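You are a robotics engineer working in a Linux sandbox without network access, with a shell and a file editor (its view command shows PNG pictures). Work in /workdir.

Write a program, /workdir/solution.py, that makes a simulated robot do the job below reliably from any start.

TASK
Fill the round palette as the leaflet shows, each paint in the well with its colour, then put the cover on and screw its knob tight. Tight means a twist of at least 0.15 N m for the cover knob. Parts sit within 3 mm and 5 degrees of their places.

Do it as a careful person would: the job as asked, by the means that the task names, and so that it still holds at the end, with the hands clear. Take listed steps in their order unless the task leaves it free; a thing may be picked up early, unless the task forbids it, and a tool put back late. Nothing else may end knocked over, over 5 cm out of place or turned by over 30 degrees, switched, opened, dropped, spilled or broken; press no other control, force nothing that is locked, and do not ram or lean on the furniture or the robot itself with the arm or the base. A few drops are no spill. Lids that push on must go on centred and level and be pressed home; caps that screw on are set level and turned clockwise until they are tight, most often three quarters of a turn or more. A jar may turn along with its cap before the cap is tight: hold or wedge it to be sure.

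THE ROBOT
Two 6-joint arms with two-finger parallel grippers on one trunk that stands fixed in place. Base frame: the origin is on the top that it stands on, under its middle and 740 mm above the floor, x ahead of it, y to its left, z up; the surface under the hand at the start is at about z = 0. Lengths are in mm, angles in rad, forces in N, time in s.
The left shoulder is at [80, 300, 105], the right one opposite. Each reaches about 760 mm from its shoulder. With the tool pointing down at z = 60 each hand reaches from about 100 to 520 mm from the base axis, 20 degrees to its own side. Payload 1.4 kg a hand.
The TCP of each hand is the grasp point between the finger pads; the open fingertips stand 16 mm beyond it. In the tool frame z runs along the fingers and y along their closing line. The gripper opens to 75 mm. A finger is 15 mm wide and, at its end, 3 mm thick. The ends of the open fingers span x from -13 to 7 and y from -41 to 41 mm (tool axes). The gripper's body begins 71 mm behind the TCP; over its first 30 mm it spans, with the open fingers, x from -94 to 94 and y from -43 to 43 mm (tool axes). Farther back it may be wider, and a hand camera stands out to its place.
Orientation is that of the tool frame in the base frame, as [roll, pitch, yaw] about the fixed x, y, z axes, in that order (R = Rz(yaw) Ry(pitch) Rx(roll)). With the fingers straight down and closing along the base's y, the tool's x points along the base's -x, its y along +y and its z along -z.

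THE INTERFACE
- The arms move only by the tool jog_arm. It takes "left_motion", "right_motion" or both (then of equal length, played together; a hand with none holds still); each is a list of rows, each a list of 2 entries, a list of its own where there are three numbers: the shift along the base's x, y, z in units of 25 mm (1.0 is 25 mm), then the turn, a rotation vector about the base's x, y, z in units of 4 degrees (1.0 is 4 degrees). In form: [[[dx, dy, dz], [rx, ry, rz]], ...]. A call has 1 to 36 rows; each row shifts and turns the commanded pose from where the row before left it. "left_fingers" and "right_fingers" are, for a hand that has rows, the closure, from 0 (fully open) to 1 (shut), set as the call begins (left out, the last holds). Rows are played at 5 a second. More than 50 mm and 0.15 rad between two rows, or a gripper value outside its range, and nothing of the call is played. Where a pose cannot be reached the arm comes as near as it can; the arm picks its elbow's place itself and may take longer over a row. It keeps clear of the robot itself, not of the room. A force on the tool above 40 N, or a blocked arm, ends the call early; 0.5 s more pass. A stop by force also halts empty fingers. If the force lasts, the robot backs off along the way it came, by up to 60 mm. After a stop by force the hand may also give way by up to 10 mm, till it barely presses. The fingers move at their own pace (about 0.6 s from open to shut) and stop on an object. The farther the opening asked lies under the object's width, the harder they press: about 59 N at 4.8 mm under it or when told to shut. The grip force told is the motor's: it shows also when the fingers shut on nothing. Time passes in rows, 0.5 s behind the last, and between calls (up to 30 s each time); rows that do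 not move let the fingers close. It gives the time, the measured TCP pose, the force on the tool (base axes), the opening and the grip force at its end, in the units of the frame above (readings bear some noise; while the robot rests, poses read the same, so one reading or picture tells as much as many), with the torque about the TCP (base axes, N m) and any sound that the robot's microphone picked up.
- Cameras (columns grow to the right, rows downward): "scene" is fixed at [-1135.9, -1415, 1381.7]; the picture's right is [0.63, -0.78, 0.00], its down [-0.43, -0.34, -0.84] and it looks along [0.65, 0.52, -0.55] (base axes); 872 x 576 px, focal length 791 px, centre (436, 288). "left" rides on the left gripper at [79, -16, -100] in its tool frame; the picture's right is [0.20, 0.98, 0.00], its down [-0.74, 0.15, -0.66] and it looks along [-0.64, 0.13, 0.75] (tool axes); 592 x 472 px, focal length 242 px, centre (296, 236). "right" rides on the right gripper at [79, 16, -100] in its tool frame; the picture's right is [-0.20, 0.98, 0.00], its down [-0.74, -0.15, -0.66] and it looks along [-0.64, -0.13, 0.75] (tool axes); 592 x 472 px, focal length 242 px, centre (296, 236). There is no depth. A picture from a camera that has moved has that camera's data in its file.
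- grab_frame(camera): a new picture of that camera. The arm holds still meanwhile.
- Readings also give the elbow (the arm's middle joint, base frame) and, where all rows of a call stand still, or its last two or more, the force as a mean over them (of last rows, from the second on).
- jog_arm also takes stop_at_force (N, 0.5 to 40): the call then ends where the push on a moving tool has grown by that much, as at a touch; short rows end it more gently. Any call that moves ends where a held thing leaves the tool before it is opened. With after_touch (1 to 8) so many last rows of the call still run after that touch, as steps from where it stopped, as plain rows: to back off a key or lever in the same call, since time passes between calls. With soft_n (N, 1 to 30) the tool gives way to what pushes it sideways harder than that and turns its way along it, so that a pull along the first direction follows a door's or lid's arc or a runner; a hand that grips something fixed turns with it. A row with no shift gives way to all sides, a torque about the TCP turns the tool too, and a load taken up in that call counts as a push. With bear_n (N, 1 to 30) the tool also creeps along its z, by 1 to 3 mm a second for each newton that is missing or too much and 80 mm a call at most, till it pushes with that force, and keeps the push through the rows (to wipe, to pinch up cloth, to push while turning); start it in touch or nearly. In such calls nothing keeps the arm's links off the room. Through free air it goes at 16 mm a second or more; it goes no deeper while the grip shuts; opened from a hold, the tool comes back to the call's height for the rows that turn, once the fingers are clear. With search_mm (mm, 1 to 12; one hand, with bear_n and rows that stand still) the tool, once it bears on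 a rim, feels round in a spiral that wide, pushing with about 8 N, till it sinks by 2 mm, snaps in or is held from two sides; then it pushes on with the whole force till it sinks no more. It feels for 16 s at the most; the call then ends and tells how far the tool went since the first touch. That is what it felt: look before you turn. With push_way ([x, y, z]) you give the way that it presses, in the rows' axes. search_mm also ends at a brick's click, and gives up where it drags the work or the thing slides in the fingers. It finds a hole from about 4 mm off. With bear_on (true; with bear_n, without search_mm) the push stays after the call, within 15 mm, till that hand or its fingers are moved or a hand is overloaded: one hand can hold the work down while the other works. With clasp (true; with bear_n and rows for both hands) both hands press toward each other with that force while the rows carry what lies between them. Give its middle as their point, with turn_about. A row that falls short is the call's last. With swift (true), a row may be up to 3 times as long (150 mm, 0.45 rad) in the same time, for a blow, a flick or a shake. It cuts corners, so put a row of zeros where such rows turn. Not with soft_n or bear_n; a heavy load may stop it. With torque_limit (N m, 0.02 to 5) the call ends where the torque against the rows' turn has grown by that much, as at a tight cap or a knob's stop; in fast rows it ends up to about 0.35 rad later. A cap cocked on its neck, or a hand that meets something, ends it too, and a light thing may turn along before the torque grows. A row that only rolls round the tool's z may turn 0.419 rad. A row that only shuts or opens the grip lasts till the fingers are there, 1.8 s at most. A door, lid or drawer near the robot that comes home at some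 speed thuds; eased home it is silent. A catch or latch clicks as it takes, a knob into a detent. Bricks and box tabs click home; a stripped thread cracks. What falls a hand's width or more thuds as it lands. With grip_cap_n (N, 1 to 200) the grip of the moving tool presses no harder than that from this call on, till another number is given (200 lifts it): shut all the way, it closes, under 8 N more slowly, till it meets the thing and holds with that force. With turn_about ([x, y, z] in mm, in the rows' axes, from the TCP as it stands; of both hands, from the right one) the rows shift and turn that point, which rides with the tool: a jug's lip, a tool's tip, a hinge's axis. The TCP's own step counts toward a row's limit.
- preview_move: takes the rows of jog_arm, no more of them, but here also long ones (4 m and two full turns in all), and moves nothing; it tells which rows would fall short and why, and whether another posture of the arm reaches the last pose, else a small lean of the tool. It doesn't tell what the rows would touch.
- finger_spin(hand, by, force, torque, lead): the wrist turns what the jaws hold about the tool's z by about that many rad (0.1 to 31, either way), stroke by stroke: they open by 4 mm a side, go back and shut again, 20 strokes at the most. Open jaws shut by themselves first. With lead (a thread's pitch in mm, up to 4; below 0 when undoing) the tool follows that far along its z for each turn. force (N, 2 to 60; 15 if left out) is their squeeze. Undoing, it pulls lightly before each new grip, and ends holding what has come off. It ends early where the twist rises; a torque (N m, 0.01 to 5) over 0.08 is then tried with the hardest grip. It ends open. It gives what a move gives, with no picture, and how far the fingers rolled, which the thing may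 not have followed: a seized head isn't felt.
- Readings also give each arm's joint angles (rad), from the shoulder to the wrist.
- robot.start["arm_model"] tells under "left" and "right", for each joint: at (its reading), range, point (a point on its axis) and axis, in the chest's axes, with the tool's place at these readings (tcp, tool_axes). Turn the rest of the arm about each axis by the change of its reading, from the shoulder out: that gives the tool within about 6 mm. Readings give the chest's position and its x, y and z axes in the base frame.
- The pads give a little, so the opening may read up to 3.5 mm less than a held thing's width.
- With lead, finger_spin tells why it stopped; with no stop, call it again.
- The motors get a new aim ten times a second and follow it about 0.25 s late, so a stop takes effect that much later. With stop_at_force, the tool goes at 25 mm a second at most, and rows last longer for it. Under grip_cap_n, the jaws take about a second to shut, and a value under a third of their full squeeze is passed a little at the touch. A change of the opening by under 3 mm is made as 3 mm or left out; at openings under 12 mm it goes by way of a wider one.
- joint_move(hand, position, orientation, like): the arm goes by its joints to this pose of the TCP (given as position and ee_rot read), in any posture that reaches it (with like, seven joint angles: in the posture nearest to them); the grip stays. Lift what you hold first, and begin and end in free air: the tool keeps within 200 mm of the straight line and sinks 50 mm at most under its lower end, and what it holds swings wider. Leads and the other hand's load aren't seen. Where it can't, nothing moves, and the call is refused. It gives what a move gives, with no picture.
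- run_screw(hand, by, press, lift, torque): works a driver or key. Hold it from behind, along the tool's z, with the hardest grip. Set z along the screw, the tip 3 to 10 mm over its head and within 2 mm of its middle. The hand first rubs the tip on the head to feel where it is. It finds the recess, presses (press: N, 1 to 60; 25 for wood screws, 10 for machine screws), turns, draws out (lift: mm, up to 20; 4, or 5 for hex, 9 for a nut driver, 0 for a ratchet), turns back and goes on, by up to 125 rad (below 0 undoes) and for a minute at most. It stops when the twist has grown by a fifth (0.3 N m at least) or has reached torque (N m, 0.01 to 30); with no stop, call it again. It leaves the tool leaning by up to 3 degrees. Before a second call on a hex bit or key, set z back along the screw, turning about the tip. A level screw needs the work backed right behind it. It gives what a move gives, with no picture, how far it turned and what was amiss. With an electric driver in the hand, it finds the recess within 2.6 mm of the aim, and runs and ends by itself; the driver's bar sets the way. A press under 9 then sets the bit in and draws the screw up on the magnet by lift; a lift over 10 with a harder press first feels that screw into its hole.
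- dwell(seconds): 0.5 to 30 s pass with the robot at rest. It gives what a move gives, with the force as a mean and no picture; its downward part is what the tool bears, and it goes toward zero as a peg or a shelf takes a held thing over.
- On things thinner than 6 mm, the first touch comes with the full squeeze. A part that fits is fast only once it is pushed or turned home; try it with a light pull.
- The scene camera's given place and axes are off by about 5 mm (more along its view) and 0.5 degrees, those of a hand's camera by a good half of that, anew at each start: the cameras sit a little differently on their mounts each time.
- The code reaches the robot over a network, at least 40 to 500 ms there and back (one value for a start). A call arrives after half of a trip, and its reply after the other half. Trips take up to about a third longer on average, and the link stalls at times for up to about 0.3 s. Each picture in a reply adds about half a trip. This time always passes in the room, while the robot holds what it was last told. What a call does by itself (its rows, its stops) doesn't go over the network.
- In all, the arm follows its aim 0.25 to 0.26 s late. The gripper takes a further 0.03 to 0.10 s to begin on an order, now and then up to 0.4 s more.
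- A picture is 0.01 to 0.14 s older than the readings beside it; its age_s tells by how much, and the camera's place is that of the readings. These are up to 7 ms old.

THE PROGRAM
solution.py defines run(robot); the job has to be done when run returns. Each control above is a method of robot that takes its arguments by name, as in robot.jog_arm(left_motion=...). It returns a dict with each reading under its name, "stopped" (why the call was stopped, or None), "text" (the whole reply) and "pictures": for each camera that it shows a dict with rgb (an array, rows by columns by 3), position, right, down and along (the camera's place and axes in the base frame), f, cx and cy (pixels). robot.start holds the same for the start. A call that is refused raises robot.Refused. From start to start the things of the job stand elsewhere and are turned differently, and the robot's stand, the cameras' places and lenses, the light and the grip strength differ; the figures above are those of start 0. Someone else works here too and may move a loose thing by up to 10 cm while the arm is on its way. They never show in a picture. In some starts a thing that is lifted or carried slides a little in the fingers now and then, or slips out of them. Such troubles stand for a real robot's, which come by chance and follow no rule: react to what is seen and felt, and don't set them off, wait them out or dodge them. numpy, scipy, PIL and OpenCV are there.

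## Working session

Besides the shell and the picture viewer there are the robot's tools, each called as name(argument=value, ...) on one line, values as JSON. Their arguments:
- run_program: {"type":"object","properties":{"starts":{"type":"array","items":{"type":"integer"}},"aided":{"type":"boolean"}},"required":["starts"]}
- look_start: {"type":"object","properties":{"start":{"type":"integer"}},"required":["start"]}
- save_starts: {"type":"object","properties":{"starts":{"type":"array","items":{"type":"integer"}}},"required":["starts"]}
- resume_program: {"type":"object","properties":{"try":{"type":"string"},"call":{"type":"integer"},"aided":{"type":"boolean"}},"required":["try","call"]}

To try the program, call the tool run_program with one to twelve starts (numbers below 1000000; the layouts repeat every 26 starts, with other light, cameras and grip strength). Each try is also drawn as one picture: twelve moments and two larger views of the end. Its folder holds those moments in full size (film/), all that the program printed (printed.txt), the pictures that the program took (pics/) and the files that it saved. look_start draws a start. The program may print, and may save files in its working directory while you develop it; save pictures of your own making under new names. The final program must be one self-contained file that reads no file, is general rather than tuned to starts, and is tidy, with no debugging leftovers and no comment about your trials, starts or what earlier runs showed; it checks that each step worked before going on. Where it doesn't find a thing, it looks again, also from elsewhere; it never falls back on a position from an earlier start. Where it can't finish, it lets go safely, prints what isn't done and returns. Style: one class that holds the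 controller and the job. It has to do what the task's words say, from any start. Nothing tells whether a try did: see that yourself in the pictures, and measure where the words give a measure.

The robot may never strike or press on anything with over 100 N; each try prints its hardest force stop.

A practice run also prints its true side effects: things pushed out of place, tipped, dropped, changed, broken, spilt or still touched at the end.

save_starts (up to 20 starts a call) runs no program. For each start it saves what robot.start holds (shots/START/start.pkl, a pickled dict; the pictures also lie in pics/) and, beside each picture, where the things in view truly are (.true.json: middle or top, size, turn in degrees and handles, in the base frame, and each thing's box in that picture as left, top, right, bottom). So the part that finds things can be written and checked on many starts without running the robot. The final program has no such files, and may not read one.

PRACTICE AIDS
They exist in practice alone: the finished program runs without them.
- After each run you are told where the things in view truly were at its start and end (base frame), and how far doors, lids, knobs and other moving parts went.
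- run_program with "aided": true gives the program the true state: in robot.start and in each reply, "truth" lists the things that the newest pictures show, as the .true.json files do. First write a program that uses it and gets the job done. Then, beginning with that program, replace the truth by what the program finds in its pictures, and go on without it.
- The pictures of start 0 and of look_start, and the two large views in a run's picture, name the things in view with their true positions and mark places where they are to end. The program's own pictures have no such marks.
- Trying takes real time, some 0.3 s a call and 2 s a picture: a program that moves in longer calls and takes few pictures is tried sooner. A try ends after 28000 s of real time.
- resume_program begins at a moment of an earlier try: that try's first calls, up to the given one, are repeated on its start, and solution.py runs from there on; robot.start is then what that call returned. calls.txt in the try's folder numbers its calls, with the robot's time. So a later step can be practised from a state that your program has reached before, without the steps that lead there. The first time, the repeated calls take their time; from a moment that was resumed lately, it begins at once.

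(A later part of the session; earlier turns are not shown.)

run_program(starts=[31,34,39,40,43,49,28,29,32,33,35,36], aided=true)

```text
start 31: the program ran to its end; ended at 1214 s after 4735 calls; force stops 0; side effects: none; picture: runs/018_start31/film.png
truly, at the start (base frame, mm): round palette middle [260.0, -113.0, 35.0], turned -87.0 degrees; blue paint pan middle [90.0, -15.0, 10.0], turned -18.0 degrees; red paint pan middle [164.0, 63.0, 10.0], turned -9.0 degrees; green paint pan middle [375.0, 77.0, 10.0], turned 25.0 degrees; yellow paint pan middle [233.0, 65.0, 10.0], turned 0.0 degrees; purple paint pan middle [232.0, 170.0, 10.0], turned -2.0 degrees; orange paint pan middle [340.0, 173.0, 10.0], turned -13.0 degrees; teal paint pan middle [173.0, 159.0, 10.0], turned 3.0 degrees; pink paint pan middle [188.0, 271.0, 10.0], turned -33.0 degrees; grey paint pot middle [61.0, -174.0, 10.0], turned -73.0 degrees; black paint pot middle [163.0, -313.0, 10.0], turned -99.0 degrees; brown paint pot middle [123.0, -372.0, 10.0], turned -114.0 degrees; palette cover middle [360.0, -401.0, 18.0], turned -72.0 degrees; cover knob middle [406.0, 295.0, 9.0], turned -72.0 degrees; palette leaflet middle [526.0, 9.0, 133.0], turned -89.0 degrees
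truly, at the end (base frame, mm): round palette middle [260.0, -113.0, 35.0], turned -87.0 degrees; blue paint pan middle [90.0, -15.0, 10.0], turned -18.0 degrees; red paint pan middle [164.0, 63.0, 10.0], turned -9.0 degrees; green paint pan middle [375.0, 77.0, 10.0], turned 25.0 degrees; yellow paint pan middle [233.0, 65.0, 10.0], turned 0.0 degrees; purple paint pan middle [232.0, 170.0, 10.0], turned -2.0 degrees; orange paint pan middle [340.0, 173.0, 10.0], turned -13.0 degrees; teal paint pan middle [173.0, 159.0, 10.0], turned 3.0 degrees; pink paint pan middle [188.0, 271.0, 10.0], turned -33.0 degrees; grey paint pot middle [61.0, -174.0, 10.0], turned -73.0 degrees; brown paint pot middle [123.0, -372.0, 10.0], turned -114.0 degrees; palette cover middle [360.0, -401.0, 18.0], turned -72.0 degrees; cover knob middle [406.0, 295.0, 9.0], turned -72.0 degrees; saucer middle [-43.0, -435.0, 14.0], turned -90.0 degrees; unfinished study middle [-18.0, -580.0, 33.0], turned -90.0 degrees; palette leaflet middle [526.0, 9.0, 133.0], turned -89.0 degrees
the grey pot: there is no way to take it and bring it to its seat
the grey pot: there is no way to take it and bring it to its seat
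the grey pot: there is no way to take it and bring it to its seat
the grey pot: there is no way to take it and bring it to its seat
the grey pot: there is no way to take it and bring it to its seat
Not done: the grey pot, the brown pot, the pink pan, the red pan, the orange pan, the yellow pan, the green pan, the teal pan, the blue pan, the purple pan, the cover, the knob (there is no way to take it and bring it to its seat).

start 34: the program ran to its end; ended at 541 s after 713 calls; force stops 0; side effects: none; picture: runs/018_start34/film.png
truly, at the start (base frame, mm): round palette middle [246.0, -48.0, 35.0], turned -95.0 degrees; blue paint pan middle [68.0, 110.0, 10.0], turned -23.0 degrees; red paint pan middle [260.0, 127.0, 10.0], turned -3.0 degrees; green paint pan middle [323.0, 135.0, 10.0], turned 12.0 degrees; yellow paint pan middle [129.0, 218.0, 10.0], turned 15.0 degrees; purple paint pan middle [252.0, 217.0, 10.0], turned 6.0 degrees; orange paint pan middle [398.0, 219.0, 10.0], turned 11.0 degrees; teal paint pan middle [171.0, 339.0, 10.0], turned 7.0 degrees; pink paint pan middle [242.0, 312.0, 10.0], turned -11.0 degrees; grey paint pot middle [76.0, -100.0, 10.0], turned -112.0 degrees; black paint pot middle [55.0, -153.0, 10.0], turned -61.0 degrees; brown paint pot middle [-33.0, -248.0, 10.0], turned -84.0 degrees; palette cover middle [256.0, -314.0, 18.0], turned -89.0 degrees; cover knob middle [332.0, 304.0, 9.0], turned -92.0 degrees; palette leaflet middle [488.0, -50.0, 133.0], turned -90.0 degrees
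truly, at the end (base frame, mm): round palette middle [246.0, -48.0, 35.0], turned -95.0 degrees; blue paint pan middle [68.0, 110.0, 10.0], turned -23.0 degrees; red paint pan middle [239.0, -121.0, 22.0], turned -95.0 degrees; green paint pan middle [323.0, 135.0, 10.0], turned 12.0 degrees; yellow paint pan middle [129.0, 218.0, 10.0], turned 15.0 degrees; purple paint pan middle [252.0, 217.0, 10.0], turned 6.0 degrees; orange paint pan middle [293.0, -104.0, 22.0], turned -49.0 degrees; teal paint pan middle [171.0, 339.0, 10.0], turned 7.0 degrees; pink paint pan middle [190.0, -95.0, 22.0], turned -140.0 degrees; black paint pot middle [263.0, -25.0, 22.0], turned -173.0 degrees; brown paint pot middle [218.0, -45.0, 22.0], turned 1.0 degrees; palette cover middle [271.0, -403.0, 18.0], turned -89.0 degrees; cover knob middle [332.0, 304.0, 9.0], turned -92.0 degrees; palette leaflet middle [488.0, -50.0, 133.0], turned -90.0 degrees; saucer middle [-93.0, -385.0, 14.0], turned -90.0 degrees; unfinished study middle [-68.0, -530.0, 33.0], turned -90.0 degrees
the yellow pan: there is no way to take it and bring it to its seat
the yellow pan: there is no way to take it and bring it to its seat
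the yellow pan: there is no way to take it and bring it to its seat
the yellow pan: there is no way to take it and bring it to its seat
the yellow pan: there is no way to take it and bring it to its seat
Not done: the yellow pan, the green pan, the teal pan, the blue pan, the purple pan, the cover, the knob (there is no way to take it and bring it to its seat).

start 39: the program ran to its end; ended at 308 s after 169 calls; force stops 0; side effects: none; picture: runs/018_start39/film.png
truly, at the start (base frame, mm): round palette middle [341.0, -200.0, 35.0], turned -95.0 degrees; blue paint pan middle [284.0, -17.0, 10.0], turned -16.0 degrees; red paint pan middle [408.0, -21.0, 10.0], turned 4.0 degrees; green paint pan middle [474.0, -21.0, 10.0], turned 13.0 degrees; yellow paint pan middle [200.0, 60.0, 10.0], turned 21.0 degrees; purple paint pan middle [363.0, 72.0, 10.0], turned 4.0 degrees; orange paint pan middle [546.0, 79.0, 10.0], turned -27.0 degrees; teal paint pan middle [294.0, 147.0, 10.0], turned 8.0 degrees; pink paint pan middle [387.0, 198.0, 10.0], turned -5.0 degrees; black paint pot middle [264.0, -405.0, 10.0], turned -101.0 degrees; brown paint pot middle [172.0, -415.0, 10.0], turned -100.0 degrees; palette cover middle [414.0, -454.0, 18.0], turned -90.0 degrees; cover knob middle [426.0, 64.0, 9.0], turned -58.0 degrees; palette leaflet middle [646.0, -233.0, 133.0], turned -91.0 degrees; saucer middle [57.0, -535.0, 14.0], turned -90.0 degrees
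truly, at the end (base frame, mm): round palette middle [341.0, -200.0, 35.0], turned -95.0 degrees; blue paint pan middle [284.0, -17.0, 10.0], turned -16.0 degrees; red paint pan middle [335.0, -273.0, 22.0], turned -95.0 degrees; green paint pan middle [474.0, -21.0, 10.0], turned 13.0 degrees; yellow paint pan middle [200.0, 60.0, 10.0], turned 21.0 degrees; purple paint pan middle [363.0, 72.0, 10.0], turned 4.0 degrees; orange paint pan middle [595.0, 98.0, 10.0], turned -28.0 degrees; teal paint pan middle [294.0, 147.0, 10.0], turned 8.0 degrees; pink paint pan middle [284.0, -247.0, 22.0], turned -140.0 degrees; grey paint pot middle [353.0, -225.0, 22.0], turned -137.0 degrees; black paint pot middle [357.0, -177.0, 22.0], turned -15.0 degrees; brown paint pot middle [313.0, -197.0, 22.0], turned -11.0 degrees; palette cover middle [414.0, -454.0, 18.0], turned -90.0 degrees; cover knob middle [426.0, 64.0, 9.0], turned -58.0 degrees; saucer middle [57.0, -535.0, 14.0], turned -90.0 degrees; palette leaflet middle [646.0, -233.0, 133.0], turned -91.0 degrees
the orange pan: there is no way to take it and bring it to its seat
the orange pan: there is no way to take it and bring it to its seat
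the orange pan: there is no way to take it and bring it to its seat
the orange pan: there is no way to take it and bring it to its seat
the orange pan: there is no way to take it and bring it to its seat
Not done: the orange pan, the yellow pan, the green pan, the teal pan, the blue pan, the purple pan, the cover, the knob (there is no way to take it and bring it to its seat).

start 40: the program ran to its end; ended at 284 s after 165 calls; force stops 0; side effects: none; picture: runs/018_start40/film.png
truly, at the start (base frame, mm): round palette middle [359.0, -185.0, 35.0], turned -91.0 degrees; blue paint pan middle [191.0, -109.0, 10.0], turned 12.0 degrees; red paint pan middle [385.0, -15.0, 10.0], turned 1.0 degrees; green paint pan middle [495.0, -18.0, 10.0], turned -5.0 degrees; yellow paint pan middle [320.0, 31.0, 10.0], turned 7.0 degrees; purple paint pan middle [383.0, 77.0, 10.0], turned 2.0 degrees; orange paint pan middle [512.0, 92.0, 10.0], turned -24.0 degrees; teal paint pan middle [264.0, 166.0, 10.0], turned -45.0 degrees; pink paint pan middle [412.0, 196.0, 10.0], turned -3.0 degrees; grey paint pot middle [184.0, -371.0, 10.0], turned -107.0 degrees; black paint pot middle [216.0, -423.0, 10.0], turned -97.0 degrees; brown paint pot middle [227.0, -528.0, 10.0], turned -64.0 degrees; palette cover middle [404.0, -485.0, 18.0], turned -86.0 degrees; cover knob middle [566.0, 181.0, 9.0], turned -60.0 degrees; palette leaflet middle [646.0, -208.0, 133.0], turned -89.0 degrees; saucer middle [57.0, -535.0, 14.0], turned -90.0 degrees
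truly, at the end (base frame, mm): round palette middle [359.0, -185.0, 35.0], turned -91.0 degrees; blue paint pan middle [191.0, -109.0, 10.0], turned 12.0 degrees; red paint pan middle [358.0, -259.0, 22.0], turned -91.0 degrees; green paint pan middle [495.0, -18.0, 10.0], turned -5.0 degrees; yellow paint pan middle [320.0, 31.0, 10.0], turned 7.0 degrees; purple paint pan middle [383.0, 77.0, 10.0], turned 2.0 degrees; orange paint pan middle [605.0, 60.0, 10.0], turned -20.0 degrees; teal paint pan middle [264.0, 166.0, 10.0], turned -45.0 degrees; pink paint pan middle [306.0, -236.0, 22.0], turned -136.0 degrees; grey paint pot middle [373.0, -209.0, 22.0], turned -83.0 degrees; black paint pot middle [374.0, -161.0, 22.0], turned 2.0 degrees; brown paint pot middle [331.0, -185.0, 22.0], turned -17.0 degrees; palette cover middle [404.0, -485.0, 18.0], turned -86.0 degrees; cover knob middle [566.0, 181.0, 9.0], turned -60.0 degrees; saucer middle [57.0, -535.0, 14.0], turned -90.0 degrees; palette leaflet middle [646.0, -208.0, 133.0], turned -89.0 degrees
the orange pan: there is no way to take it and bring it to its seat
the orange pan: there is no way to take it and bring it to its seat
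the orange pan: there is no way to take it and bring it to its seat
the orange pan: there is no way to take it and bring it to its seat
the orange pan: there is no way to take it and bring it to its seat
Not done: the orange pan, the yellow pan, the green pan, the teal pan, the blue pan, the purple pan, the cover, the knob (there is no way to take it and bring it to its seat).

start 43: the program ran to its end; ended at 1065 s after 570 calls; force stops 0; side effects: none; picture: runs/018_start43/film.png
truly, at the start (base frame, mm): round palette middle [296.0, -154.0, 35.0], turned -100.0 degrees; blue paint pan middle [181.0, 41.0, 10.0], turned 10.0 degrees; red paint pan middle [307.0, 35.0, 10.0], turned 4.0 degrees; green paint pan middle [401.0, 34.0, 10.0], turned 14.0 degrees; yellow paint pan middle [247.0, 127.0, 10.0], turned 11.0 degrees; purple paint pan middle [335.0, 127.0, 10.0], turned 6.0 degrees; orange paint pan middle [398.0, 148.0, 10.0], turned -5.0 degrees; teal paint pan middle [171.0, 242.0, 10.0], turned 15.0 degrees; pink paint pan middle [296.0, 246.0, 10.0], turned -31.0 degrees; grey paint pot middle [135.0, -243.0, 10.0], turned -94.0 degrees; black paint pot middle [162.0, -322.0, 10.0], turned -116.0 degrees; brown paint pot middle [200.0, -437.0, 10.0], turned -95.0 degrees; palette cover middle [368.0, -456.0, 18.0], turned -83.0 degrees; cover knob middle [459.0, 206.0, 9.0], turned -89.0 degrees; palette leaflet middle [572.0, -54.0, 133.0], turned -89.0 degrees
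truly, at the end (base frame, mm): round palette middle [296.0, -154.0, 35.0], turned -100.0 degrees; blue paint pan middle [254.0, -94.0, 22.0], turned 124.0 degrees; red paint pan middle [283.0, -227.0, 22.0], turned -100.0 degrees; green paint pan middle [357.0, -112.0, 22.0], turned 35.0 degrees; yellow paint pan middle [368.0, -167.0, 22.0], turned -10.0 degrees; purple paint pan middle [223.0, -142.0, 22.0], turned 170.0 degrees; orange paint pan middle [339.0, -215.0, 22.0], turned -55.0 degrees; teal paint pan middle [308.0, -82.0, 22.0], turned 80.0 degrees; pink paint pan middle [236.0, -197.0, 22.0], turned -145.0 degrees; grey paint pot middle [306.0, -181.0, 22.0], turned -165.0 degrees; black paint pot middle [314.0, -133.0, 22.0], turned -120.0 degrees; brown paint pot middle [267.0, -149.0, 22.0], turned -106.0 degrees; palette cover middle [296.0, -155.0, 39.0], turned -27.0 degrees; cover knob middle [296.0, -154.0, 66.0], turned 53.0 degrees; saucer middle [7.0, -485.0, 14.0], turned -90.0 degrees; unfinished study middle [32.0, -630.0, 33.0], turned -90.0 degrees
The palette is filled, its cover is on and the knob is tight.

start 49: the program ran to its end; ended at 119 s after 98 calls; force stops 0; side effects: none; picture: runs/018_start49/film.png
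truly, at the start (base frame, mm): round palette middle [385.0, -196.0, 35.0], turned -87.0 degrees; blue paint pan middle [187.0, -142.0, 10.0], turned -37.0 degrees; red paint pan middle [363.0, -21.0, 10.0], turned 14.0 degrees; green paint pan middle [426.0, -14.0, 10.0], turned -3.0 degrees; yellow paint pan middle [252.0, 7.0, 10.0], turned 39.0 degrees; purple paint pan middle [385.0, 77.0, 10.0], turned 6.0 degrees; orange paint pan middle [490.0, -24.0, 10.0], turned 0.0 degrees; teal paint pan middle [216.0, 180.0, 10.0], turned -45.0 degrees; pink paint pan middle [348.0, 184.0, 10.0], turned -20.0 degrees; grey paint pot middle [223.0, -319.0, 10.0], turned -74.0 degrees; black paint pot middle [151.0, -331.0, 10.0], turned -75.0 degrees; brown paint pot middle [190.0, -470.0, 10.0], turned -122.0 degrees; palette cover middle [405.0, -460.0, 18.0], turned -89.0 degrees; cover knob middle [589.0, 54.0, 9.0], turned -69.0 degrees; palette leaflet middle [638.0, -204.0, 133.0], turned -90.0 degrees; saucer middle [57.0, -535.0, 14.0], turned -90.0 degrees
truly, at the end (base frame, mm): round palette middle [385.0, -196.0, 35.0], turned -87.0 degrees; red paint pan middle [363.0, -21.0, 10.0], turned 14.0 degrees; green paint pan middle [426.0, -14.0, 10.0], turned -3.0 degrees; yellow paint pan middle [252.0, 7.0, 10.0], turned 39.0 degrees; purple paint pan middle [385.0, 77.0, 10.0], turned 6.0 degrees; orange paint pan middle [490.0, -24.0, 10.0], turned 0.0 degrees; teal paint pan middle [216.0, 180.0, 10.0], turned -45.0 degrees; pink paint pan middle [348.0, 184.0, 10.0], turned -20.0 degrees; grey paint pot middle [223.0, -319.0, 10.0], turned -74.0 degrees; brown paint pot middle [190.0, -470.0, 10.0], turned -122.0 degrees; palette cover middle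 [405.0, -460.0, 18.0], turned -89.0 degrees; cover knob middle [589.0, 54.0, 9.0], turned -69.0 degrees; saucer middle [57.0, -535.0, 14.0], turned -90.0 degrees; palette leaflet middle [638.0, -204.0, 133.0], turned -90.0 degrees; unfinished study middle [82.0, -680.0, 33.0], turned -90.0 degrees
the black pot: the right arm fell short
the black pot: the right arm fell short
the black pot: the right arm fell short
the black pot: the right arm fell short
the black pot: the right arm fell short
Not done: the black pot, the grey pot, the brown pot, the pink pan, the red pan, the orange pan, the yellow pan, the green pan, the teal pan, the blue pan, the purple pan, the cover, the knob (the right arm fell short).

start 28: the program ran to its end; ended at 895 s after 478 calls; force stops 0; side effects: none; picture: runs/018_start28/film.png
truly, at the start (base frame, mm): round palette middle [353.0, -192.0, 35.0], turned -92.0 degrees; blue paint pan middle [210.0, -14.0, 10.0], turned -18.0 degrees; red paint pan middle [376.0, -18.0, 10.0], turned -6.0 degrees; green paint pan middle [446.0, -22.0, 10.0], turned -4.0 degrees; yellow paint pan middle [221.0, 81.0, 10.0], turned -9.0 degrees; purple paint pan middle [293.0, 47.0, 10.0], turned -4.0 degrees; orange paint pan middle [475.0, 72.0, 10.0], turned -21.0 degrees; teal paint pan middle [317.0, 182.0, 10.0], turned 12.0 degrees; pink paint pan middle [404.0, 162.0, 10.0], turned -4.0 degrees; brown paint pot middle [131.0, -413.0, 10.0], turned -84.0 degrees; palette cover middle [400.0, -471.0, 18.0], turned -92.0 degrees; cover knob middle [539.0, 117.0, 9.0], turned -87.0 degrees; palette leaflet middle [644.0, -207.0, 133.0], turned -90.0 degrees; saucer middle [57.0, -535.0, 14.0], turned -90.0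 degrees
truly, at the end (base frame, mm): round palette middle [353.0, -192.0, 35.0], turned -92.0 degrees; blue paint pan middle [303.0, -138.0, 22.0], turned 133.0 degrees; red paint pan middle [351.0, -265.0, 22.0], turned -92.0 degrees; green paint pan middle [408.0, -141.0, 22.0], turned 43.0 degrees; yellow paint pan middle [427.0, -195.0, 22.0], turned -2.0 degrees; purple paint pan middle [279.0, -189.0, 22.0], turned 178.0 degrees; orange paint pan middle [404.0, -246.0, 22.0], turned -47.0 degrees; teal paint pan middle [356.0, -118.0, 22.0], turned 87.0 degrees; pink paint pan middle [299.0, -242.0, 22.0], turned -137.0 degrees; grey paint pot middle [367.0, -216.0, 22.0], turned -116.0 degrees; black paint pot middle [368.0, -168.0, 22.0], turned -21.0 degrees; brown paint pot middle [324.0, -191.0, 22.0], turned -92.0 degrees; palette cover middle [353.0, -191.0, 39.0], turned -49.0 degrees; cover knob middle [353.0, -192.0, 66.0], turned -70.0 degrees; saucer middle [57.0, -535.0, 14.0], turned -90.0 degrees; palette leaflet middle [644.0, -207.0, 133.0], turned -90.0 degrees
the brown pot: the right arm fell short
The palette is filled, its cover is on and the knob is tight.

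start 29: the program ran to its end; ended at 1075 s after 579 calls; force stops 0; side effects: none; picture: runs/018_start29/film.png
truly, at the start (base frame, mm): round palette middle [322.0, -160.0, 35.0], turned -86.0 degrees; blue paint pan middle [255.0, 26.0, 10.0], turned -24.0 degrees; red paint pan middle [346.0, 19.0, 10.0], turned 2.0 degrees; green paint pan middle [448.0, 20.0, 10.0], turned 3.0 degrees; yellow paint pan middle [155.0, 132.0, 10.0], turned -10.0 degrees; purple paint pan middle [322.0, 117.0, 10.0], turned 1.0 degrees; orange paint pan middle [430.0, 109.0, 10.0], turned 2.0 degrees; teal paint pan middle [262.0, 228.0, 10.0], turned 18.0 degrees; pink paint pan middle [362.0, 237.0, 10.0], turned 11.0 degrees; grey paint pot middle [117.0, -196.0, 10.0], turned -119.0 degrees; black paint pot middle [199.0, -339.0, 10.0], turned -116.0 degrees; palette cover middle [361.0, -461.0, 18.0], turned -90.0 degrees; cover knob middle [504.0, 187.0, 9.0], turned -119.0 degrees; palette leaflet middle [594.0, -165.0, 133.0], turned -89.0 degrees; saucer middle [7.0, -485.0, 14.0], turned -90.0 degrees
truly, at the end (base frame, mm): round palette middle [322.0, -160.0, 35.0], turned -86.0 degrees; blue paint pan middle [266.0, -111.0, 22.0], turned 139.0 degrees; red paint pan middle [326.0, -234.0, 22.0], turned -87.0 degrees; green paint pan middle [371.0, -105.0, 22.0], turned 49.0 degrees; yellow paint pan middle [396.0, -156.0, 22.0], turned 4.0 degrees; purple paint pan middle [248.0, -164.0, 22.0], turned -176.0 degrees; orange paint pan middle [377.0, -210.0, 22.0], turned -41.0 degrees; teal paint pan middle [317.0, -87.0, 22.0], turned 93.0 degrees; pink paint pan middle [273.0, -215.0, 22.0], turned -132.0 degrees; grey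 paint pot middle [338.0, -183.0, 22.0], turned 180.0 degrees; black paint pot middle [335.0, -135.0, 22.0], turned 13.0 degrees; brown paint pot middle [294.0, -161.0, 22.0], turned -4.0 degrees; palette cover middle [321.0, -160.0, 39.0], turned -79.0 degrees; cover knob middle [322.0, -160.0, 66.0], turned 68.0 degrees; saucer middle [7.0, -485.0, 14.0], turned -90.0 degrees; palette leaflet middle [594.0, -165.0, 133.0], turned -89.0 degrees
The palette is filled, its cover is on and the knob is tight.

start 32: the program ran to its end; ended at 874 s after 431 calls; force stops 0; side effects: none; picture: runs/018_start32/film.png
truly, at the start (base frame, mm): round palette middle [365.0, -207.0, 35.0], turned -90.0 degrees; blue paint pan middle [169.0, -78.0, 10.0], turned -17.0 degrees; red paint pan middle [302.0, -26.0, 10.0], turned 2.0 degrees; green paint pan middle [411.0, -36.0, 10.0], turned 49.0 degrees; yellow paint pan middle [214.0, 98.0, 10.0], turned 42.0 degrees; purple paint pan middle [343.0, 75.0, 10.0], turned -2.0 degrees; orange paint pan middle [506.0, 79.0, 10.0], turned 7.0 degrees; teal paint pan middle [266.0, 205.0, 10.0], turned -11.0 degrees; pink paint pan middle [415.0, 146.0, 10.0], turned 2.0 degrees; grey paint pot middle [226.0, -364.0, 10.0], turned -64.0 degrees; black paint pot middle [168.0, -408.0, 10.0], turned -85.0 degrees; brown paint pot middle [216.0, -465.0, 10.0], turned -55.0 degrees; palette cover middle [393.0, -468.0, 18.0], turned -89.0 degrees; cover knob middle [355.0, 213.0, 9.0], turned -62.0 degrees; palette leaflet middle [638.0, -200.0, 133.0], turned -90.0 degrees; saucer middle [57.0, -535.0, 14.0], turned -90.0 degrees
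truly, at the end (base frame, mm): round palette middle [365.0, -207.0, 35.0], turned -90.0 degrees; blue paint pan middle [313.0, -155.0, 22.0], turned 135.0 degrees; red paint pan middle [365.0, -281.0, 22.0], turned -90.0 degrees; green paint pan middle [417.0, -154.0, 22.0], turned 45.0 degrees; yellow paint pan middle [439.0, -208.0, 22.0], turned 0.0 degrees; purple paint pan middle [292.0, -206.0, 22.0], turned 180.0 degrees; orange paint pan middle [417.0, -259.0, 22.0], turned -45.0 degrees; teal paint pan middle [365.0, -133.0, 22.0], turned 90.0 degrees; pink paint pan middle [313.0, -258.0, 22.0], turned -135.0 degrees; grey paint pot middle [379.0, -231.0, 22.0], turned -79.0 degrees; black paint pot middle [379.0, -183.0, 22.0], turned 67.0 degrees; brown paint pot middle [336.0, -207.0, 22.0], turned -9.0 degrees; palette cover middle [364.0, -207.0, 39.0], turned -44.0 degrees; cover knob middle [365.0, -207.0, 66.0], turned -168.0 degrees; saucer middle [57.0, -535.0, 14.0], turned -90.0 degrees; palette leaflet middle [638.0, -200.0, 133.0], turned -90.0 degrees
The palette is filled, its cover is on and the knob is tight.

start 33: the program ran to its end; ended at 976 s after 480 calls; force stops 0; side effects: none; picture: runs/018_start33/film.png
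truly, at the start (base frame, mm): round palette middle [401.0, -211.0, 35.0], turned -91.0 degrees; blue paint pan middle [224.0, -87.0, 10.0], turned -30.0 degrees; red paint pan middle [386.0, -40.0, 10.0], turned -2.0 degrees; green paint pan middle [503.0, -18.0, 10.0], turned 23.0 degrees; yellow paint pan middle [199.0, 65.0, 10.0], turned -10.0 degrees; purple paint pan middle [309.0, 43.0, 10.0], turned 4.0 degrees; orange paint pan middle [482.0, 87.0, 10.0], turned -13.0 degrees; teal paint pan middle [264.0, 142.0, 10.0], turned -2.0 degrees; pink paint pan middle [401.0, 161.0, 10.0], turned -20.0 degrees; black paint pot middle [162.0, -325.0, 10.0], turned -79.0 degrees; brown paint pot middle [228.0, -381.0, 10.0], turned -101.0 degrees; palette cover middle [412.0, -496.0, 18.0], turned -94.0 degrees; cover knob middle [568.0, 64.0, 9.0], turned -61.0 degrees; palette leaflet middle [648.0, -254.0, 133.0], turned -90.0 degrees; saucer middle [57.0, -535.0, 14.0], turned -90.0 degrees
truly, at the end (base frame, mm): round palette middle [401.0, -211.0, 35.0], turned -91.0 degrees; blue paint pan middle [350.0, -158.0, 22.0], turned 134.0 degrees; red paint pan middle [400.0, -285.0, 22.0], turned -91.0 degrees; green paint pan middle [455.0, -159.0, 22.0], turned 44.0 degrees; yellow paint pan middle [475.0, -212.0, 22.0], turned -1.0 degrees; purple paint pan middle [327.0, -209.0, 22.0], turned 179.0 degrees; orange paint pan middle [452.0, -264.0, 22.0], turned -46.0 degrees; teal paint pan middle [402.0, -137.0, 22.0], turned 88.0 degrees; pink paint pan middle [348.0, -262.0, 22.0], turned -136.0 degrees; grey paint pot middle [415.0, -235.0, 22.0], turned -104.0 degrees; black paint pot middle [416.0, -187.0, 22.0], turned -92.0 degrees; brown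 paint pot middle [373.0, -210.0, 22.0], turned -63.0 degrees; palette cover middle [401.0, -210.0, 39.0], turned -49.0 degrees; cover knob middle [401.0, -211.0, 66.0], turned -126.0 degrees; saucer middle [57.0, -535.0, 14.0], turned -90.0 degrees; palette leaflet middle [648.0, -254.0, 133.0], turned -90.0 degrees
The palette is filled, its cover is on and the knob is tight.

start 35: the program ran to its end; ended at 956 s after 481 calls; force stops 0; side effects: none; picture: runs/018_start35/film.png
truly, at the start (base frame, mm): round palette middle [369.0, -203.0, 35.0], turned -95.0 degrees; blue paint pan middle [174.0, -76.0, 10.0], turned 12.0 degrees; red paint pan middle [397.0, -14.0, 10.0], turned 0.0 degrees; green paint pan middle [473.0, -15.0, 10.0], turned 12.0 degrees; yellow paint pan middle [309.0, 28.0, 10.0], turned 21.0 degrees; purple paint pan middle [385.0, 77.0, 10.0], turned 6.0 degrees; orange paint pan middle [457.0, 90.0, 10.0], turned -18.0 degrees; teal paint pan middle [197.0, 38.0, 10.0], turned -25.0 degrees; pink paint pan middle [344.0, 176.0, 10.0], turned -31.0 degrees; black paint pot middle [231.0, -398.0, 10.0], turned -52.0 degrees; brown paint pot middle [243.0, -515.0, 10.0], turned -121.0 degrees; palette cover middle [418.0, -467.0, 18.0], turned -93.0 degrees; cover knob middle [487.0, 188.0, 9.0], turned -65.0 degrees; palette leaflet middle [650.0, -170.0, 133.0], turned -90.0 degrees; saucer middle [57.0, -535.0, 14.0], turned -90.0 degrees
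truly, at the end (base frame, mm): round palette middle [368.0, -203.0, 35.0], turned -95.0 degrees; blue paint pan middle [321.0, -146.0, 22.0], turned 129.0 degrees; red paint pan middle [361.0, -276.0, 22.0], turned -95.0 degrees; green paint pan middle [425.0, -155.0, 22.0], turned 40.0 degrees; purple paint pan middle [295.0, -196.0, 22.0], turned 175.0 degrees; orange paint pan middle [416.0, -260.0, 22.0], turned -50.0 degrees; teal paint pan middle [375.0, -130.0, 22.0], turned 85.0 degrees; pink paint pan middle [312.0, -250.0, 22.0], turned -140.0 degrees; grey paint pot middle [380.0, -228.0, 22.0], turned -160.0 degrees; black paint pot middle [385.0, -179.0, 22.0], turned 35.0 degrees; brown paint pot middle [341.0, -200.0, 22.0], turned -81.0 degrees; palette cover middle [368.0, -203.0, 39.0], turned -59.0 degrees; cover knob middle [368.0, -203.0, 66.0], turned -177.0 degrees; saucer middle [57.0, -535.0, 14.0], turned -90.0 degrees; palette leaflet middle [650.0, -170.0, 133.0], turned -90.0 degrees; unfinished study middle [82.0, -680.0, 33.0], turned -90.0 degrees
The palette is filled, its cover is on and the knob is tight.

start 36: the program ran to its end; ended at 816 s after 434 calls; force stops 0; side effects: none; picture: runs/018_start36/film.png
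truly, at the start (base frame, mm): round palette middle [341.0, -213.0, 35.0], turned -93.0 degrees; blue paint pan middle [237.0, -24.0, 10.0], turned -33.0 degrees; red paint pan middle [321.0, -28.0, 10.0], turned 10.0 degrees; green paint pan middle [408.0, -42.0, 10.0], turned 0.0 degrees; yellow paint pan middle [277.0, 74.0, 10.0], turned 3.0 degrees; purple paint pan middle [402.0, 72.0, 10.0], turned 15.0 degrees; orange paint pan middle [464.0, -34.0, 10.0], turned 0.0 degrees; teal paint pan middle [292.0, 171.0, 10.0], turned -13.0 degrees; pink paint pan middle [401.0, 187.0, 10.0], turned 6.0 degrees; grey paint pot middle [195.0, -374.0, 10.0], turned -103.0 degrees; black paint pot middle [242.0, -396.0, 10.0], turned -97.0 degrees; brown paint pot middle [146.0, -460.0, 10.0], turned -92.0 degrees; palette cover middle [413.0, -486.0, 18.0], turned -89.0 degrees; cover knob middle [468.0, 140.0, 9.0], turned -69.0 degrees; palette leaflet middle [647.0, -170.0, 133.0], turned -90.0 degrees; saucer middle [57.0, -535.0, 14.0], turned -90.0 degrees
truly, at the end (base frame, mm): round palette middle [250.0, -215.0, 35.0], turned -79.0 degrees; blue paint pan middle [189.0, -174.0, 22.0], turned 146.0 degrees; red paint pan middle [264.0, -288.0, 22.0], turned -79.0 degrees; green paint pan middle [292.0, -154.0, 22.0], turned 56.0 degrees; yellow paint pan middle [323.0, -202.0, 22.0], turned 11.0 degrees; purple paint pan middle [178.0, -229.0, 22.0], turned -169.0 degrees; orange paint pan middle [311.0, -257.0, 22.0], turned -34.0 degrees; teal paint pan middle [236.0, -142.0, 22.0], turned 101.0 degrees; pink paint pan middle [208.0, -276.0, 22.0], turned -125.0 degrees; grey paint pot middle [269.0, -236.0, 22.0], turned -79.0 degrees; black paint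 pot middle [259.0, -189.0, 22.0], turned 3.0 degrees; brown paint pot middle [222.0, -221.0, 22.0], turned 7.0 degrees; palette cover middle [250.0, -216.0, 39.0], turned -38.0 degrees; cover knob middle [250.0, -215.0, 66.0], turned -139.0 degrees; saucer middle [57.0, -535.0, 14.0], turned -90.0 degrees; palette leaflet middle [647.0, -170.0, 133.0], turned -90.0 degrees
The palette is filled, its cover is on and the knob is tight.
```

```bash
cd /workdir; for s in 49 28; do echo == $s; grep -E '!!|plan|survey' runs/018_start$s/notes.txt | cut -c1-200 | head -14; done; for s in 31 34 39 40; do echo == $s; grep -E '!!|plan|survey' runs/018_start$s/notes.txt | cut -c1-200 | tail -14 | head -7; done; for s in 43 29 32 33 35 36; do echo == $s;  grep -E '!!' runs/018_start$s/notes.txt | cut -c1-200; done
```

```text
== 49
[0 t=0] survey ['black', 'grey', 'brown', 'red', 'yellow', 'green', 'teal', 'blue', 'purple', 'cover', 'knob']
[61 t=49] plan black right [ 8.35 -4.82 18.99] yaw -30.0 lean 40.0 at [ 138.06 -331.85    0.  ] yaw -7.1 lean 0.0 10.8s lw 12 room 3
[77 t=86] !! play right the right arm fell short [165.5, -20.6, 22.0] 25.4
[77 t=86] !! recover black ([184.0, -38.0, 10.0], 98.0, 0)
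[79 t=88] !! play right the right arm fell short [165.6, -20.6, 22.1] 25.4
[79 t=88] !! recover black ([184.0, -38.0, 10.0], 98.0, 1)
[81 t=91] !! play right the right arm fell short [165.6, -20.6, 22.1] 25.4
[81 t=91] !! recover black ([184.0, -38.0, 10.0], 98.0, 1)
[83 t=94] !! play right the right arm fell short [165.6, -20.6, 22.1] 25.4
[83 t=94] !! recover black ([184.0, -38.0, 10.0], 98.0, 1)
[85 t=96] !! play right the right arm fell short [165.8, -21.5, 28.8] 25.4
== 28
[0 t=0] survey ['black', 'grey', 'brown', 'red', 'yellow', 'green', 'teal', 'blue', 'purple']
[18 t=22] plan black right [ 0.   0.  25.5] yaw -30.0 lean 0.0 at [ 179.59 -288.48    0.  ] yaw -3.8 lean 0.0 1.9s lw 8 room 20
[36 t=50] plan grey right [ 0.   0.  25.5] yaw -15.0 lean 0.0 at [ 243.64 -362.33    0.  ] yaw -12.3 lean 0.0 0.3s lw 33 room 20
[54 t=78] plan brown right [ 0.   0.  25.5] yaw -105.0 lean 0.0 at [ 134.02 -413.79    0.  ] yaw -11.1 lean 0.0 0.3s lw 30 room 20
[59 t=86] !! play right the right arm fell short [129.1, -409.6, 26.7] 44.4
[59 t=86] !! recover brown ([131.0, -413.0, 10.0], -84.0, 0)
[64 t=93] !! recovered [ 133.47 -413.69    0.  ] yaw -9.8 lean 0.0 ([131.0, -413.0, 10.0], -84.0, 0)
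[66 t=93] plan brown right [ 0.   0.  25.5] yaw 15.0 lean 0.0 at [ 133.47 -413.69    0.  ] yaw -9.8 lean 0.0 0.8s lw 25 room 20
[83 t=123] plan pink left [ 0.   0.  25.5] yaw -90.0 lean 0.0 at [412.26 164.94   0.  ] yaw -3.9 lean 0.0 0.2s lw 252 room 20
[100 t=151] plan pink right [ 0.   0.  25.5] yaw 90.0 lean 0.0 at [280. -40.   0.] yaw 30.0 lean 0.0 0.0s lw 155 room 15
[120 t=190] !! gauge pink rot [-0.02 -0.09 -0.18] pos [-0.1  -0.05  0.09] ([301.0, -240.0, 31.0], -137.0, 1)
[127 t=202] plan red right [ 0.   0.  25.5] yaw 90.0 lean 0.0 at [383.64 -18.13   0.  ] yaw -6.3 lean 0.0 0.0s lw 134 room 18
[144 t=232] plan orange left [ 0.   0.  25.5] yaw 90.0 lean 0.0 at [484.84  73.57   0.  ] yaw -21.2 lean 0.0 0.2s lw 206 room 20
[163 t=264] plan orange right [ 0.   0.  25.5] yaw 90.0 lean 0.0 at [280. -40.   0.] yaw -150.0 lean 0.0 0.0s lw 179 room 20
== 31
[0 t=0] survey ['palette', 'black', 'grey', 'brown', 'pink', 'red', 'yellow', 'green', 'teal', 'blue', 'purple', 'knob']
[27 t=38] plan black right [ 3.05 -5.28 21.2 ] yaw -60.0 lean 24.0 at [ 154.82 -314.58    0.  ] yaw -9.1 lean 0.0 4.7s lw 21 room 12
[41 t=61] plan black right [ 0.   0.  25.5] yaw -60.0 lean 0.0 at [ 200. -460.    0.] yaw 15.0 lean 0.0 0.1s lw 55 room 20
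[970 t=297] !! recover grey ([61.0, -174.0, 10.0], -73.0, 0)
[975 t=303] !! recovered [  53.16 -174.78    0.  ] yaw -1.7 lean 0.0 ([61.0, -174.0, 10.0], -73.0, 0)
[1887 t=507] !! recover grey ([61.0, -174.0, 10.0], -73.0, 0)
[1892 t=512] !! recovered [  53.16 -174.78    0.  ] yaw -1.7 lean 0.0 ([61.0, -174.0, 10.0], -73.0, 0)
== 34
[99 t=200] plan pink right [ 0.   0.  25.5] yaw -90.0 lean 0.0 at [180. 120.   0.] yaw -150.0 lean 0.0 1.5s lw -2 room 20
[116 t=232] plan red left [ 0.   0.  25.5] yaw -90.0 lean 0.0 at [266.35 121.74   0.  ] yaw -4.6 lean 0.0 0.2s lw 133 room 11
[133 t=263] plan red right [ 0.   0.  25.5] yaw 90.0 lean 0.0 at [180. 120.   0.] yaw 30.0 lean 0.0 1.2s lw -1 room 20
[150 t=297] plan orange left [ 0.    2.09 22.35] yaw 90.0 lean 8.0 at [408.13 210.28   0.  ] yaw 9.4 lean 0.0 0.2s lw 215 room 9
[169 t=331] plan orange right [ 0.   0.  25.5] yaw 90.0 lean 0.0 at [180. 120.   0.] yaw -120.0 lean 0.0 1.2s lw 34 room 20
[188 t=367] !! gauge orange rot [ 0.02 -0.    0.03] pos [-0.08 -0.02  0.08] ([295.0, -102.0, 30.0], -49.0, 1)
[298 t=384] !! recover yellow ([129.0, 218.0, 10.0], 15.0, 0)
== 39
[50 t=85] plan grey right [ 0.   0.  25.5] yaw 0.0 lean 0.0 at [180. -40.   0.] yaw 60.0 lean 0.0 0.0s lw 95 room 20
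[67 t=117] plan brown right [ 0.   0.  25.5] yaw -90.0 lean 0.0 at [ 163.79 -418.55    0.  ] yaw -4.8 lean 0.0 0.0s lw 48 room 20
[84 t=150] plan pink left [ 0.   0.  25.5] yaw -90.0 lean 0.0 at [387.8  195.19   0.  ] yaw -5.7 lean 0.0 0.3s lw 234 room 20
[103 t=187] plan pink right [ 0.   0.  25.5] yaw 90.0 lean 0.0 at [180. -40.   0.] yaw 15.0 lean 0.0 0.0s lw 74 room 20
[121 t=226] plan red right [ 0.   0.  25.5] yaw 90.0 lean 0.0 at [406.6  -27.15   0.  ] yaw 3.3 lean 0.0 0.0s lw 136 room 11
[138 t=261] plan orange left [-3.12  0.   22.17] yaw 90.0 lean 12.0 at [547.65  73.37   0.  ] yaw -27.2 lean 0.0 0.1s lw 223 room 11
[141 t=267] !! recover orange ([595.0, 98.0, 10.0], -28.0, 0)
== 40
[46 t=83] plan grey right [ 0.   0.  25.5] yaw -75.0 lean 0.0 at [ 180.1 -375.5    0. ] yaw -9.6 lean 0.0 0.5s lw 44 room 20
[63 t=114] plan brown right [ 0.   0.  25.5] yaw -45.0 lean 0.0 at [ 226.83 -533.58    0.  ] yaw -4.0 lean 0.0 0.0s lw 126 room 20
[80 t=144] plan pink left [ 0.   0.  25.5] yaw -90.0 lean 0.0 at [418.29 192.14   0.  ] yaw -3.9 lean 0.0 0.2s lw 256 room 20
[97 t=173] plan pink right [ 0.   0.  25.5] yaw 90.0 lean 0.0 at [180.  20.   0.] yaw 30.0 lean 0.0 0.0s lw 75 room 20
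[115 t=208] plan red right [ 0.   0.  25.5] yaw 90.0 lean 0.0 at [388.07 -21.87   0.  ] yaw -0.3 lean 0.0 0.0s lw 131 room 8
[132 t=238] plan orange left [-1.57 -0.   22.42] yaw -90.0 lean 6.0 at [517.39  85.22   0.  ] yaw -24.7 lean 0.0 0.1s lw 223 room 14
[137 t=248] !! recover orange ([605.0, 60.0, 10.0], -20.0, 0)
== 43
[318 t=500] !! gauge green rot [-0.03  0.02  0.04] pos [ 0.7   0.19 -0.95] ([358.0, -114.0, 31.0], 35.0, 1)
[425 t=697] !! gauge purple rot [ 0.03  0.18 -0.47] pos [ 1.06  0.42 -1.2 ] ([223.0, -144.0, 30.0], 170.0, 1)
[488 t=820] !! gauge knob rot [ 0.01 -0.06 -0.01] pos [ 1.3   0.31 -1.66] ([290.0, -148.0, 79.0], 73.0, 1)
[558 t=1041] !! takes twist True friction 0.065 read 0.38
== 29
[43 t=80] !! gauge black rot [-0.03  0.02  0.01] pos [ 1.71  0.36 -2.41] ([332.0, -137.0, 31.0], 13.0, 1)
[254 t=435] !! gauge green rot [-0.05 -0.05 -0.18] pos [ 0.63  0.21 -0.96] ([373.0, -107.0, 31.0], 49.0, 1)
[365 t=623] !! gauge purple rot [-0.02  0.03  0.22] pos [ 1.45  0.28 -2.11] ([249.0, -161.0, 30.0], -177.0, 1)
[370 t=632] !! gauge purple rot [ 0.03  0.12 -0.1 ] pos [ 0.28  0.13 -0.37] ([249.0, -160.0, 30.0], -176.0, 1)
[499 t=845] !! gauge knob rot [ 0.06 -0.03  0.01] pos [ 1.21  0.22 -1.66] ([317.0, -155.0, 79.0], 85.0, 1)
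[567 t=1052] !! takes twist True friction 0.065 read 0.39
== 32
[350 t=636] !! gauge knob rot [ 0.   -0.03 -0.  ] pos [ 1.08  0.16 -1.42] ([361.0, -200.0, 79.0], -149.0, 1)
[419 t=851] !! takes twist True friction 0.055 read 0.39
== 33
[300 t=540] !! gauge purple rot [-0.02  0.07  0.16] pos [-0.53 -0.09  0.71] ([330.0, -209.0, 31.0], 179.0, 1)
[399 t=733] !! gauge knob rot [-0.01 -0.04 -0.  ] pos [ 0.77  0.1  -1.09] ([399.0, -204.0, 79.0], -107.0, 1)
[468 t=952] !! takes twist True friction 0.06 read 0.38
== 35
[207 t=366] !! gauge green rot [-0.04 -0.03  0.01] pos [-0.36 -0.06  0.45] ([423.0, -155.0, 31.0], 40.0, 1)
[249 t=441] !! gauge teal rot [ 0.02 -0.03 -0.08] pos [-0.42 -0.05  0.53] ([373.0, -132.0, 31.0], 85.0, 1)
[292 t=516] !! gauge blue rot [-0.05  0.03  0.  ] pos [-0.11 -0.    0.13] ([320.0, -148.0, 31.0], 129.0, 0)
[297 t=525] !! gauge blue rot [-0.04  0.01 -0.05] pos [-0.15 -0.    0.2 ] ([322.0, -148.0, 31.0], 129.0, 1)
[399 t=715] !! gauge knob rot [ 0.01 -0.03 -0.01] pos [ 0.32 -0.01 -0.47] ([364.0, -198.0, 79.0], -156.0, 1)
[469 t=933] !! takes twist True friction 0.07 read 0.49
== 36
[189 t=304] !! gauge green rot [-0.08  0.04  0.03] pos [-0.31 -0.06  0.54] ([294.0, -152.0, 31.0], 56.0, 1)
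[312 t=514] !! gauge cover rot [ 0.   -0.01 -0.  ] pos [-1.05 -0.22  1.34] ([250.0, -215.0, 71.0], -38.0, 0)
[354 t=588] !! gauge knob rot [ 0.   -0.03  0.  ] pos [ 0.67  0.11 -0.91] ([247.0, -210.0, 79.0], -121.0, 0)
[422 t=794] !! takes twist True friction 0.05 read 0.36
```

```bash
cd /workdir && cat > dev45.py <<'E'
import sys,pickle,numpy as np,re
d,lo,hi=sys.argv[1],int(sys.argv[2]),int(sys.argv[3])
st,log,views=pickle.load(open('runs/'+d+'/log.pkl','rb'))
for n,name,kw,r in log:
    if lo<=n<=hi and name in('preview_move','jog_arm'):
        h='left' if 'left_motion' in kw else 'right'
        t=' / '.join(l for l in r['text'].split('\n') if 'short' in l or 'reach' in l)
        print(n,name[:4],h,len(kw[h+'_motion']),np.round(r.get(h+'_joint angles',0),2),t[:int(sys.argv[4]) if len(sys.argv)>4 else 300])
E
python3 dev45.py 018_start49 73 79; python3 dev45.py 018_start31 57 75 260;  python3 dev45.py 018_start34 194 204 260; python3 dev45.py 018_start28 53 59 260
```

```text
73 jog_ right 3 [-0.52  0.25  0.    2.26  1.29  1.55  0.11] 
75 jog_ right 28 [ 1.56  0.61  0.    1.62  1.37  2.09 -0.64] 
77 jog_ right 10 [ 1.58  0.67  0.    1.66  1.29  2.1  -0.66] right hand out of reach, approached as far as the arm can: row 4 (row 4: the arm would meet the robot's body; short by 3.0 mm and 0.017 rad)
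79 jog_ right 10 [ 1.58  0.67  0.    1.66  1.29  2.1  -0.66] right hand out of reach, approached as far as the arm can: row 1 (row 1: the arm would meet the robot's body; short by 12.0 mm and 0.0 rad)
57 jog_ right 3 [ 0.83  0.26  0.    1.76  1.07  1.56 -0.26] 
59 prev right 33 0 right hand would fall short: row 21, 26, 27, 32, 33 (row 21: the arm would meet the robot's body; short by 8.0 mm and 0.0 rad; no clear posture reaches the last pose from here)
60 prev right 33 0 right hand would fall short: row 21, 26, 27, 28, 33 (row 21: the arm would meet the robot's body; short by 9.0 mm and 0.0 rad; no clear posture reaches the last pose from here)
61 prev right 33 0 right hand would fall short: row 21, 22, 26, 27, 28 (row 21: the arm would meet the robot's body; short by 10.0 mm and 0.035 rad; no clear posture reaches the last pose from here)
62 prev right 33 0 right hand would fall short: row 21, 22, 26, 27, 28 (row 21: the arm would meet the robot's body; short by 9.0 mm and 0.017 rad; no clear posture reaches the last pose from here)
63 prev right 33 0 right hand would fall short: row 21, 27, 28 (row 21: the arm would meet the robot's body; short by 10.0 mm and 0.035 rad; no clear posture reaches the last pose from here)
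64 prev right 33 0 right hand would fall short: row 21, 26, 27, 28 (row 21: the arm would meet the robot's body; short by 9.0 mm and 0.017 rad; no clear posture reaches the last pose from here)
65 prev right 33 0 right hand would fall short: row 21, 22, 26, 27, 28, 33 (row 21: the arm would meet the robot's body; short by 10.0 mm and 0.035 rad; no clear posture reaches the last pose from here)
66 prev right 33 0 right hand would fall short: row 21, 22, 27, 33 (row 21: the arm would meet the robot's body; short by 8.0 mm and 0.017 rad; no clear posture reaches the last pose from here)
67 prev right 33 0 right hand would fall short: row 21, 26, 27, 32, 33 (row 21: the arm would meet the robot's body; short by 8.0 mm and 0.0 rad; no clear posture reaches the last pose from here)
68 prev right 33 0 right hand would fall short: row 21, 26, 27, 28, 33 (row 21: the arm would meet the robot's body; short by 9.0 mm and 0.0 rad; no clear posture reaches the last pose from here)
69 prev right 33 0 right hand would fall short: row 21, 26, 32 (row 21: the arm would meet the robot's body; short by 11.0 mm and 0.0 rad; no clear posture reaches the last pose from here)
70 prev right 33 0 right hand would fall short: row 21, 26, 27, 28, 32, 33 (row 21: the arm would meet the robot's body; short by 13.0 mm and 0.017 rad; no clear posture reaches the last pose from here)
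71 prev right 33 0 right hand would fall short: row 21, 22, 26, 27, 28 (row 21: the arm would meet the robot's body; short by 10.0 mm and 0.035 rad; no clear posture reaches the last pose from here)
72 prev right 33 0 right hand would fall short: row 21, 22, 27, 28, 33 (row 21: the arm would meet the robot's body; short by 13.0 mm and 0.035 rad; no clear posture reaches the last pose from here)
73 prev right 33 0 right hand would fall short: row 21, 22, 26, 27, 28 (row 21: the arm would meet the robot's body; short by 9.0 mm and 0.017 rad; no clear posture reaches the last pose from here)
74 prev right 33 0 right hand would fall short: row 21, 26, 27, 28, 32, 33 (row 21: the arm would meet the robot's body; short by 13.0 mm and 0.017 rad; no clear posture reaches the last pose from here)
75 prev right 33 0 right hand would fall short: row 21, 26, 27 (row 21: the arm would meet the robot's body; short by 12.0 mm and 0.0 rad; no clear posture reaches the last pose from here)
194 jog_ right 3 [ 0.72  0.3   0.    1.72  1.09  1.57 -0.  ] 
196 jog_ right 8 [-0.09 -0.12  0.    1.92  1.31  1.58 -0.01] 
197 prev left 33 0 left hand would fall short: row 21, 24, 25, 31 (row 21: the arm would meet the robot's body; short by 4.0 mm and 0.017 rad; another posture of the arm reaches the last pose)
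198 prev left 33 0 left hand would fall short: row 24, 25 (row 24: the arm would meet the robot's body; short by 7.0 mm and 0.0 rad; another posture of the arm reaches the last pose)
199 prev left 33 0 left hand would fall short: row 24, 31 (row 24: the arm would meet the robot's body; short by 6.0 mm and 0.0 rad; another posture of the arm reaches the last pose)
200 prev left 33 0 left hand would fall short: row 21, 24, 25 (row 21: the arm would meet the robot's body; short by 5.0 mm and 0.017 rad; another posture of the arm reaches the last pose)
201 prev left 33 0 left hand would fall short: row 30, 31 (row 30: the arm would meet the robot's body; short by 5.0 mm and 0.0 rad; another posture of the arm reaches the last pose)
202 prev left 33 0 left hand would fall short: row 24, 25, 31 (row 24: the arm would meet the robot's body; short by 7.0 mm and 0.0 rad; another posture of the arm reaches the last pose)
203 prev left 33 0 left hand would fall short: row 30, 31 (row 30: the arm would meet the robot's body; short by 6.0 mm and 0.0 rad; another posture of the arm reaches the last pose)
204 prev left 33 0 left hand would fall short: row 24, 30, 31 (row 24: the arm would meet the robot's body; short by 4.0 mm and 0.0 rad; another posture of the arm reaches the last pose)
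54 prev right 33 0 every row is in reach
55 jog_ right 12 [-1.2  -0.4   0.    2.39  1.18  1.6   0.83] 
57 jog_ right 11 [-1.22 -0.39  0.    2.46  1.1   1.6   0.81] 
59 jog_ right 15 [-1.22 -0.37  0.    2.52  1.01  1.6   0.8 ] right hand out of reach, approached as far as the arm can: row 4 (row 4: the arm would meet the robot's body; short by 5.0 mm and 0.035 rad)
```

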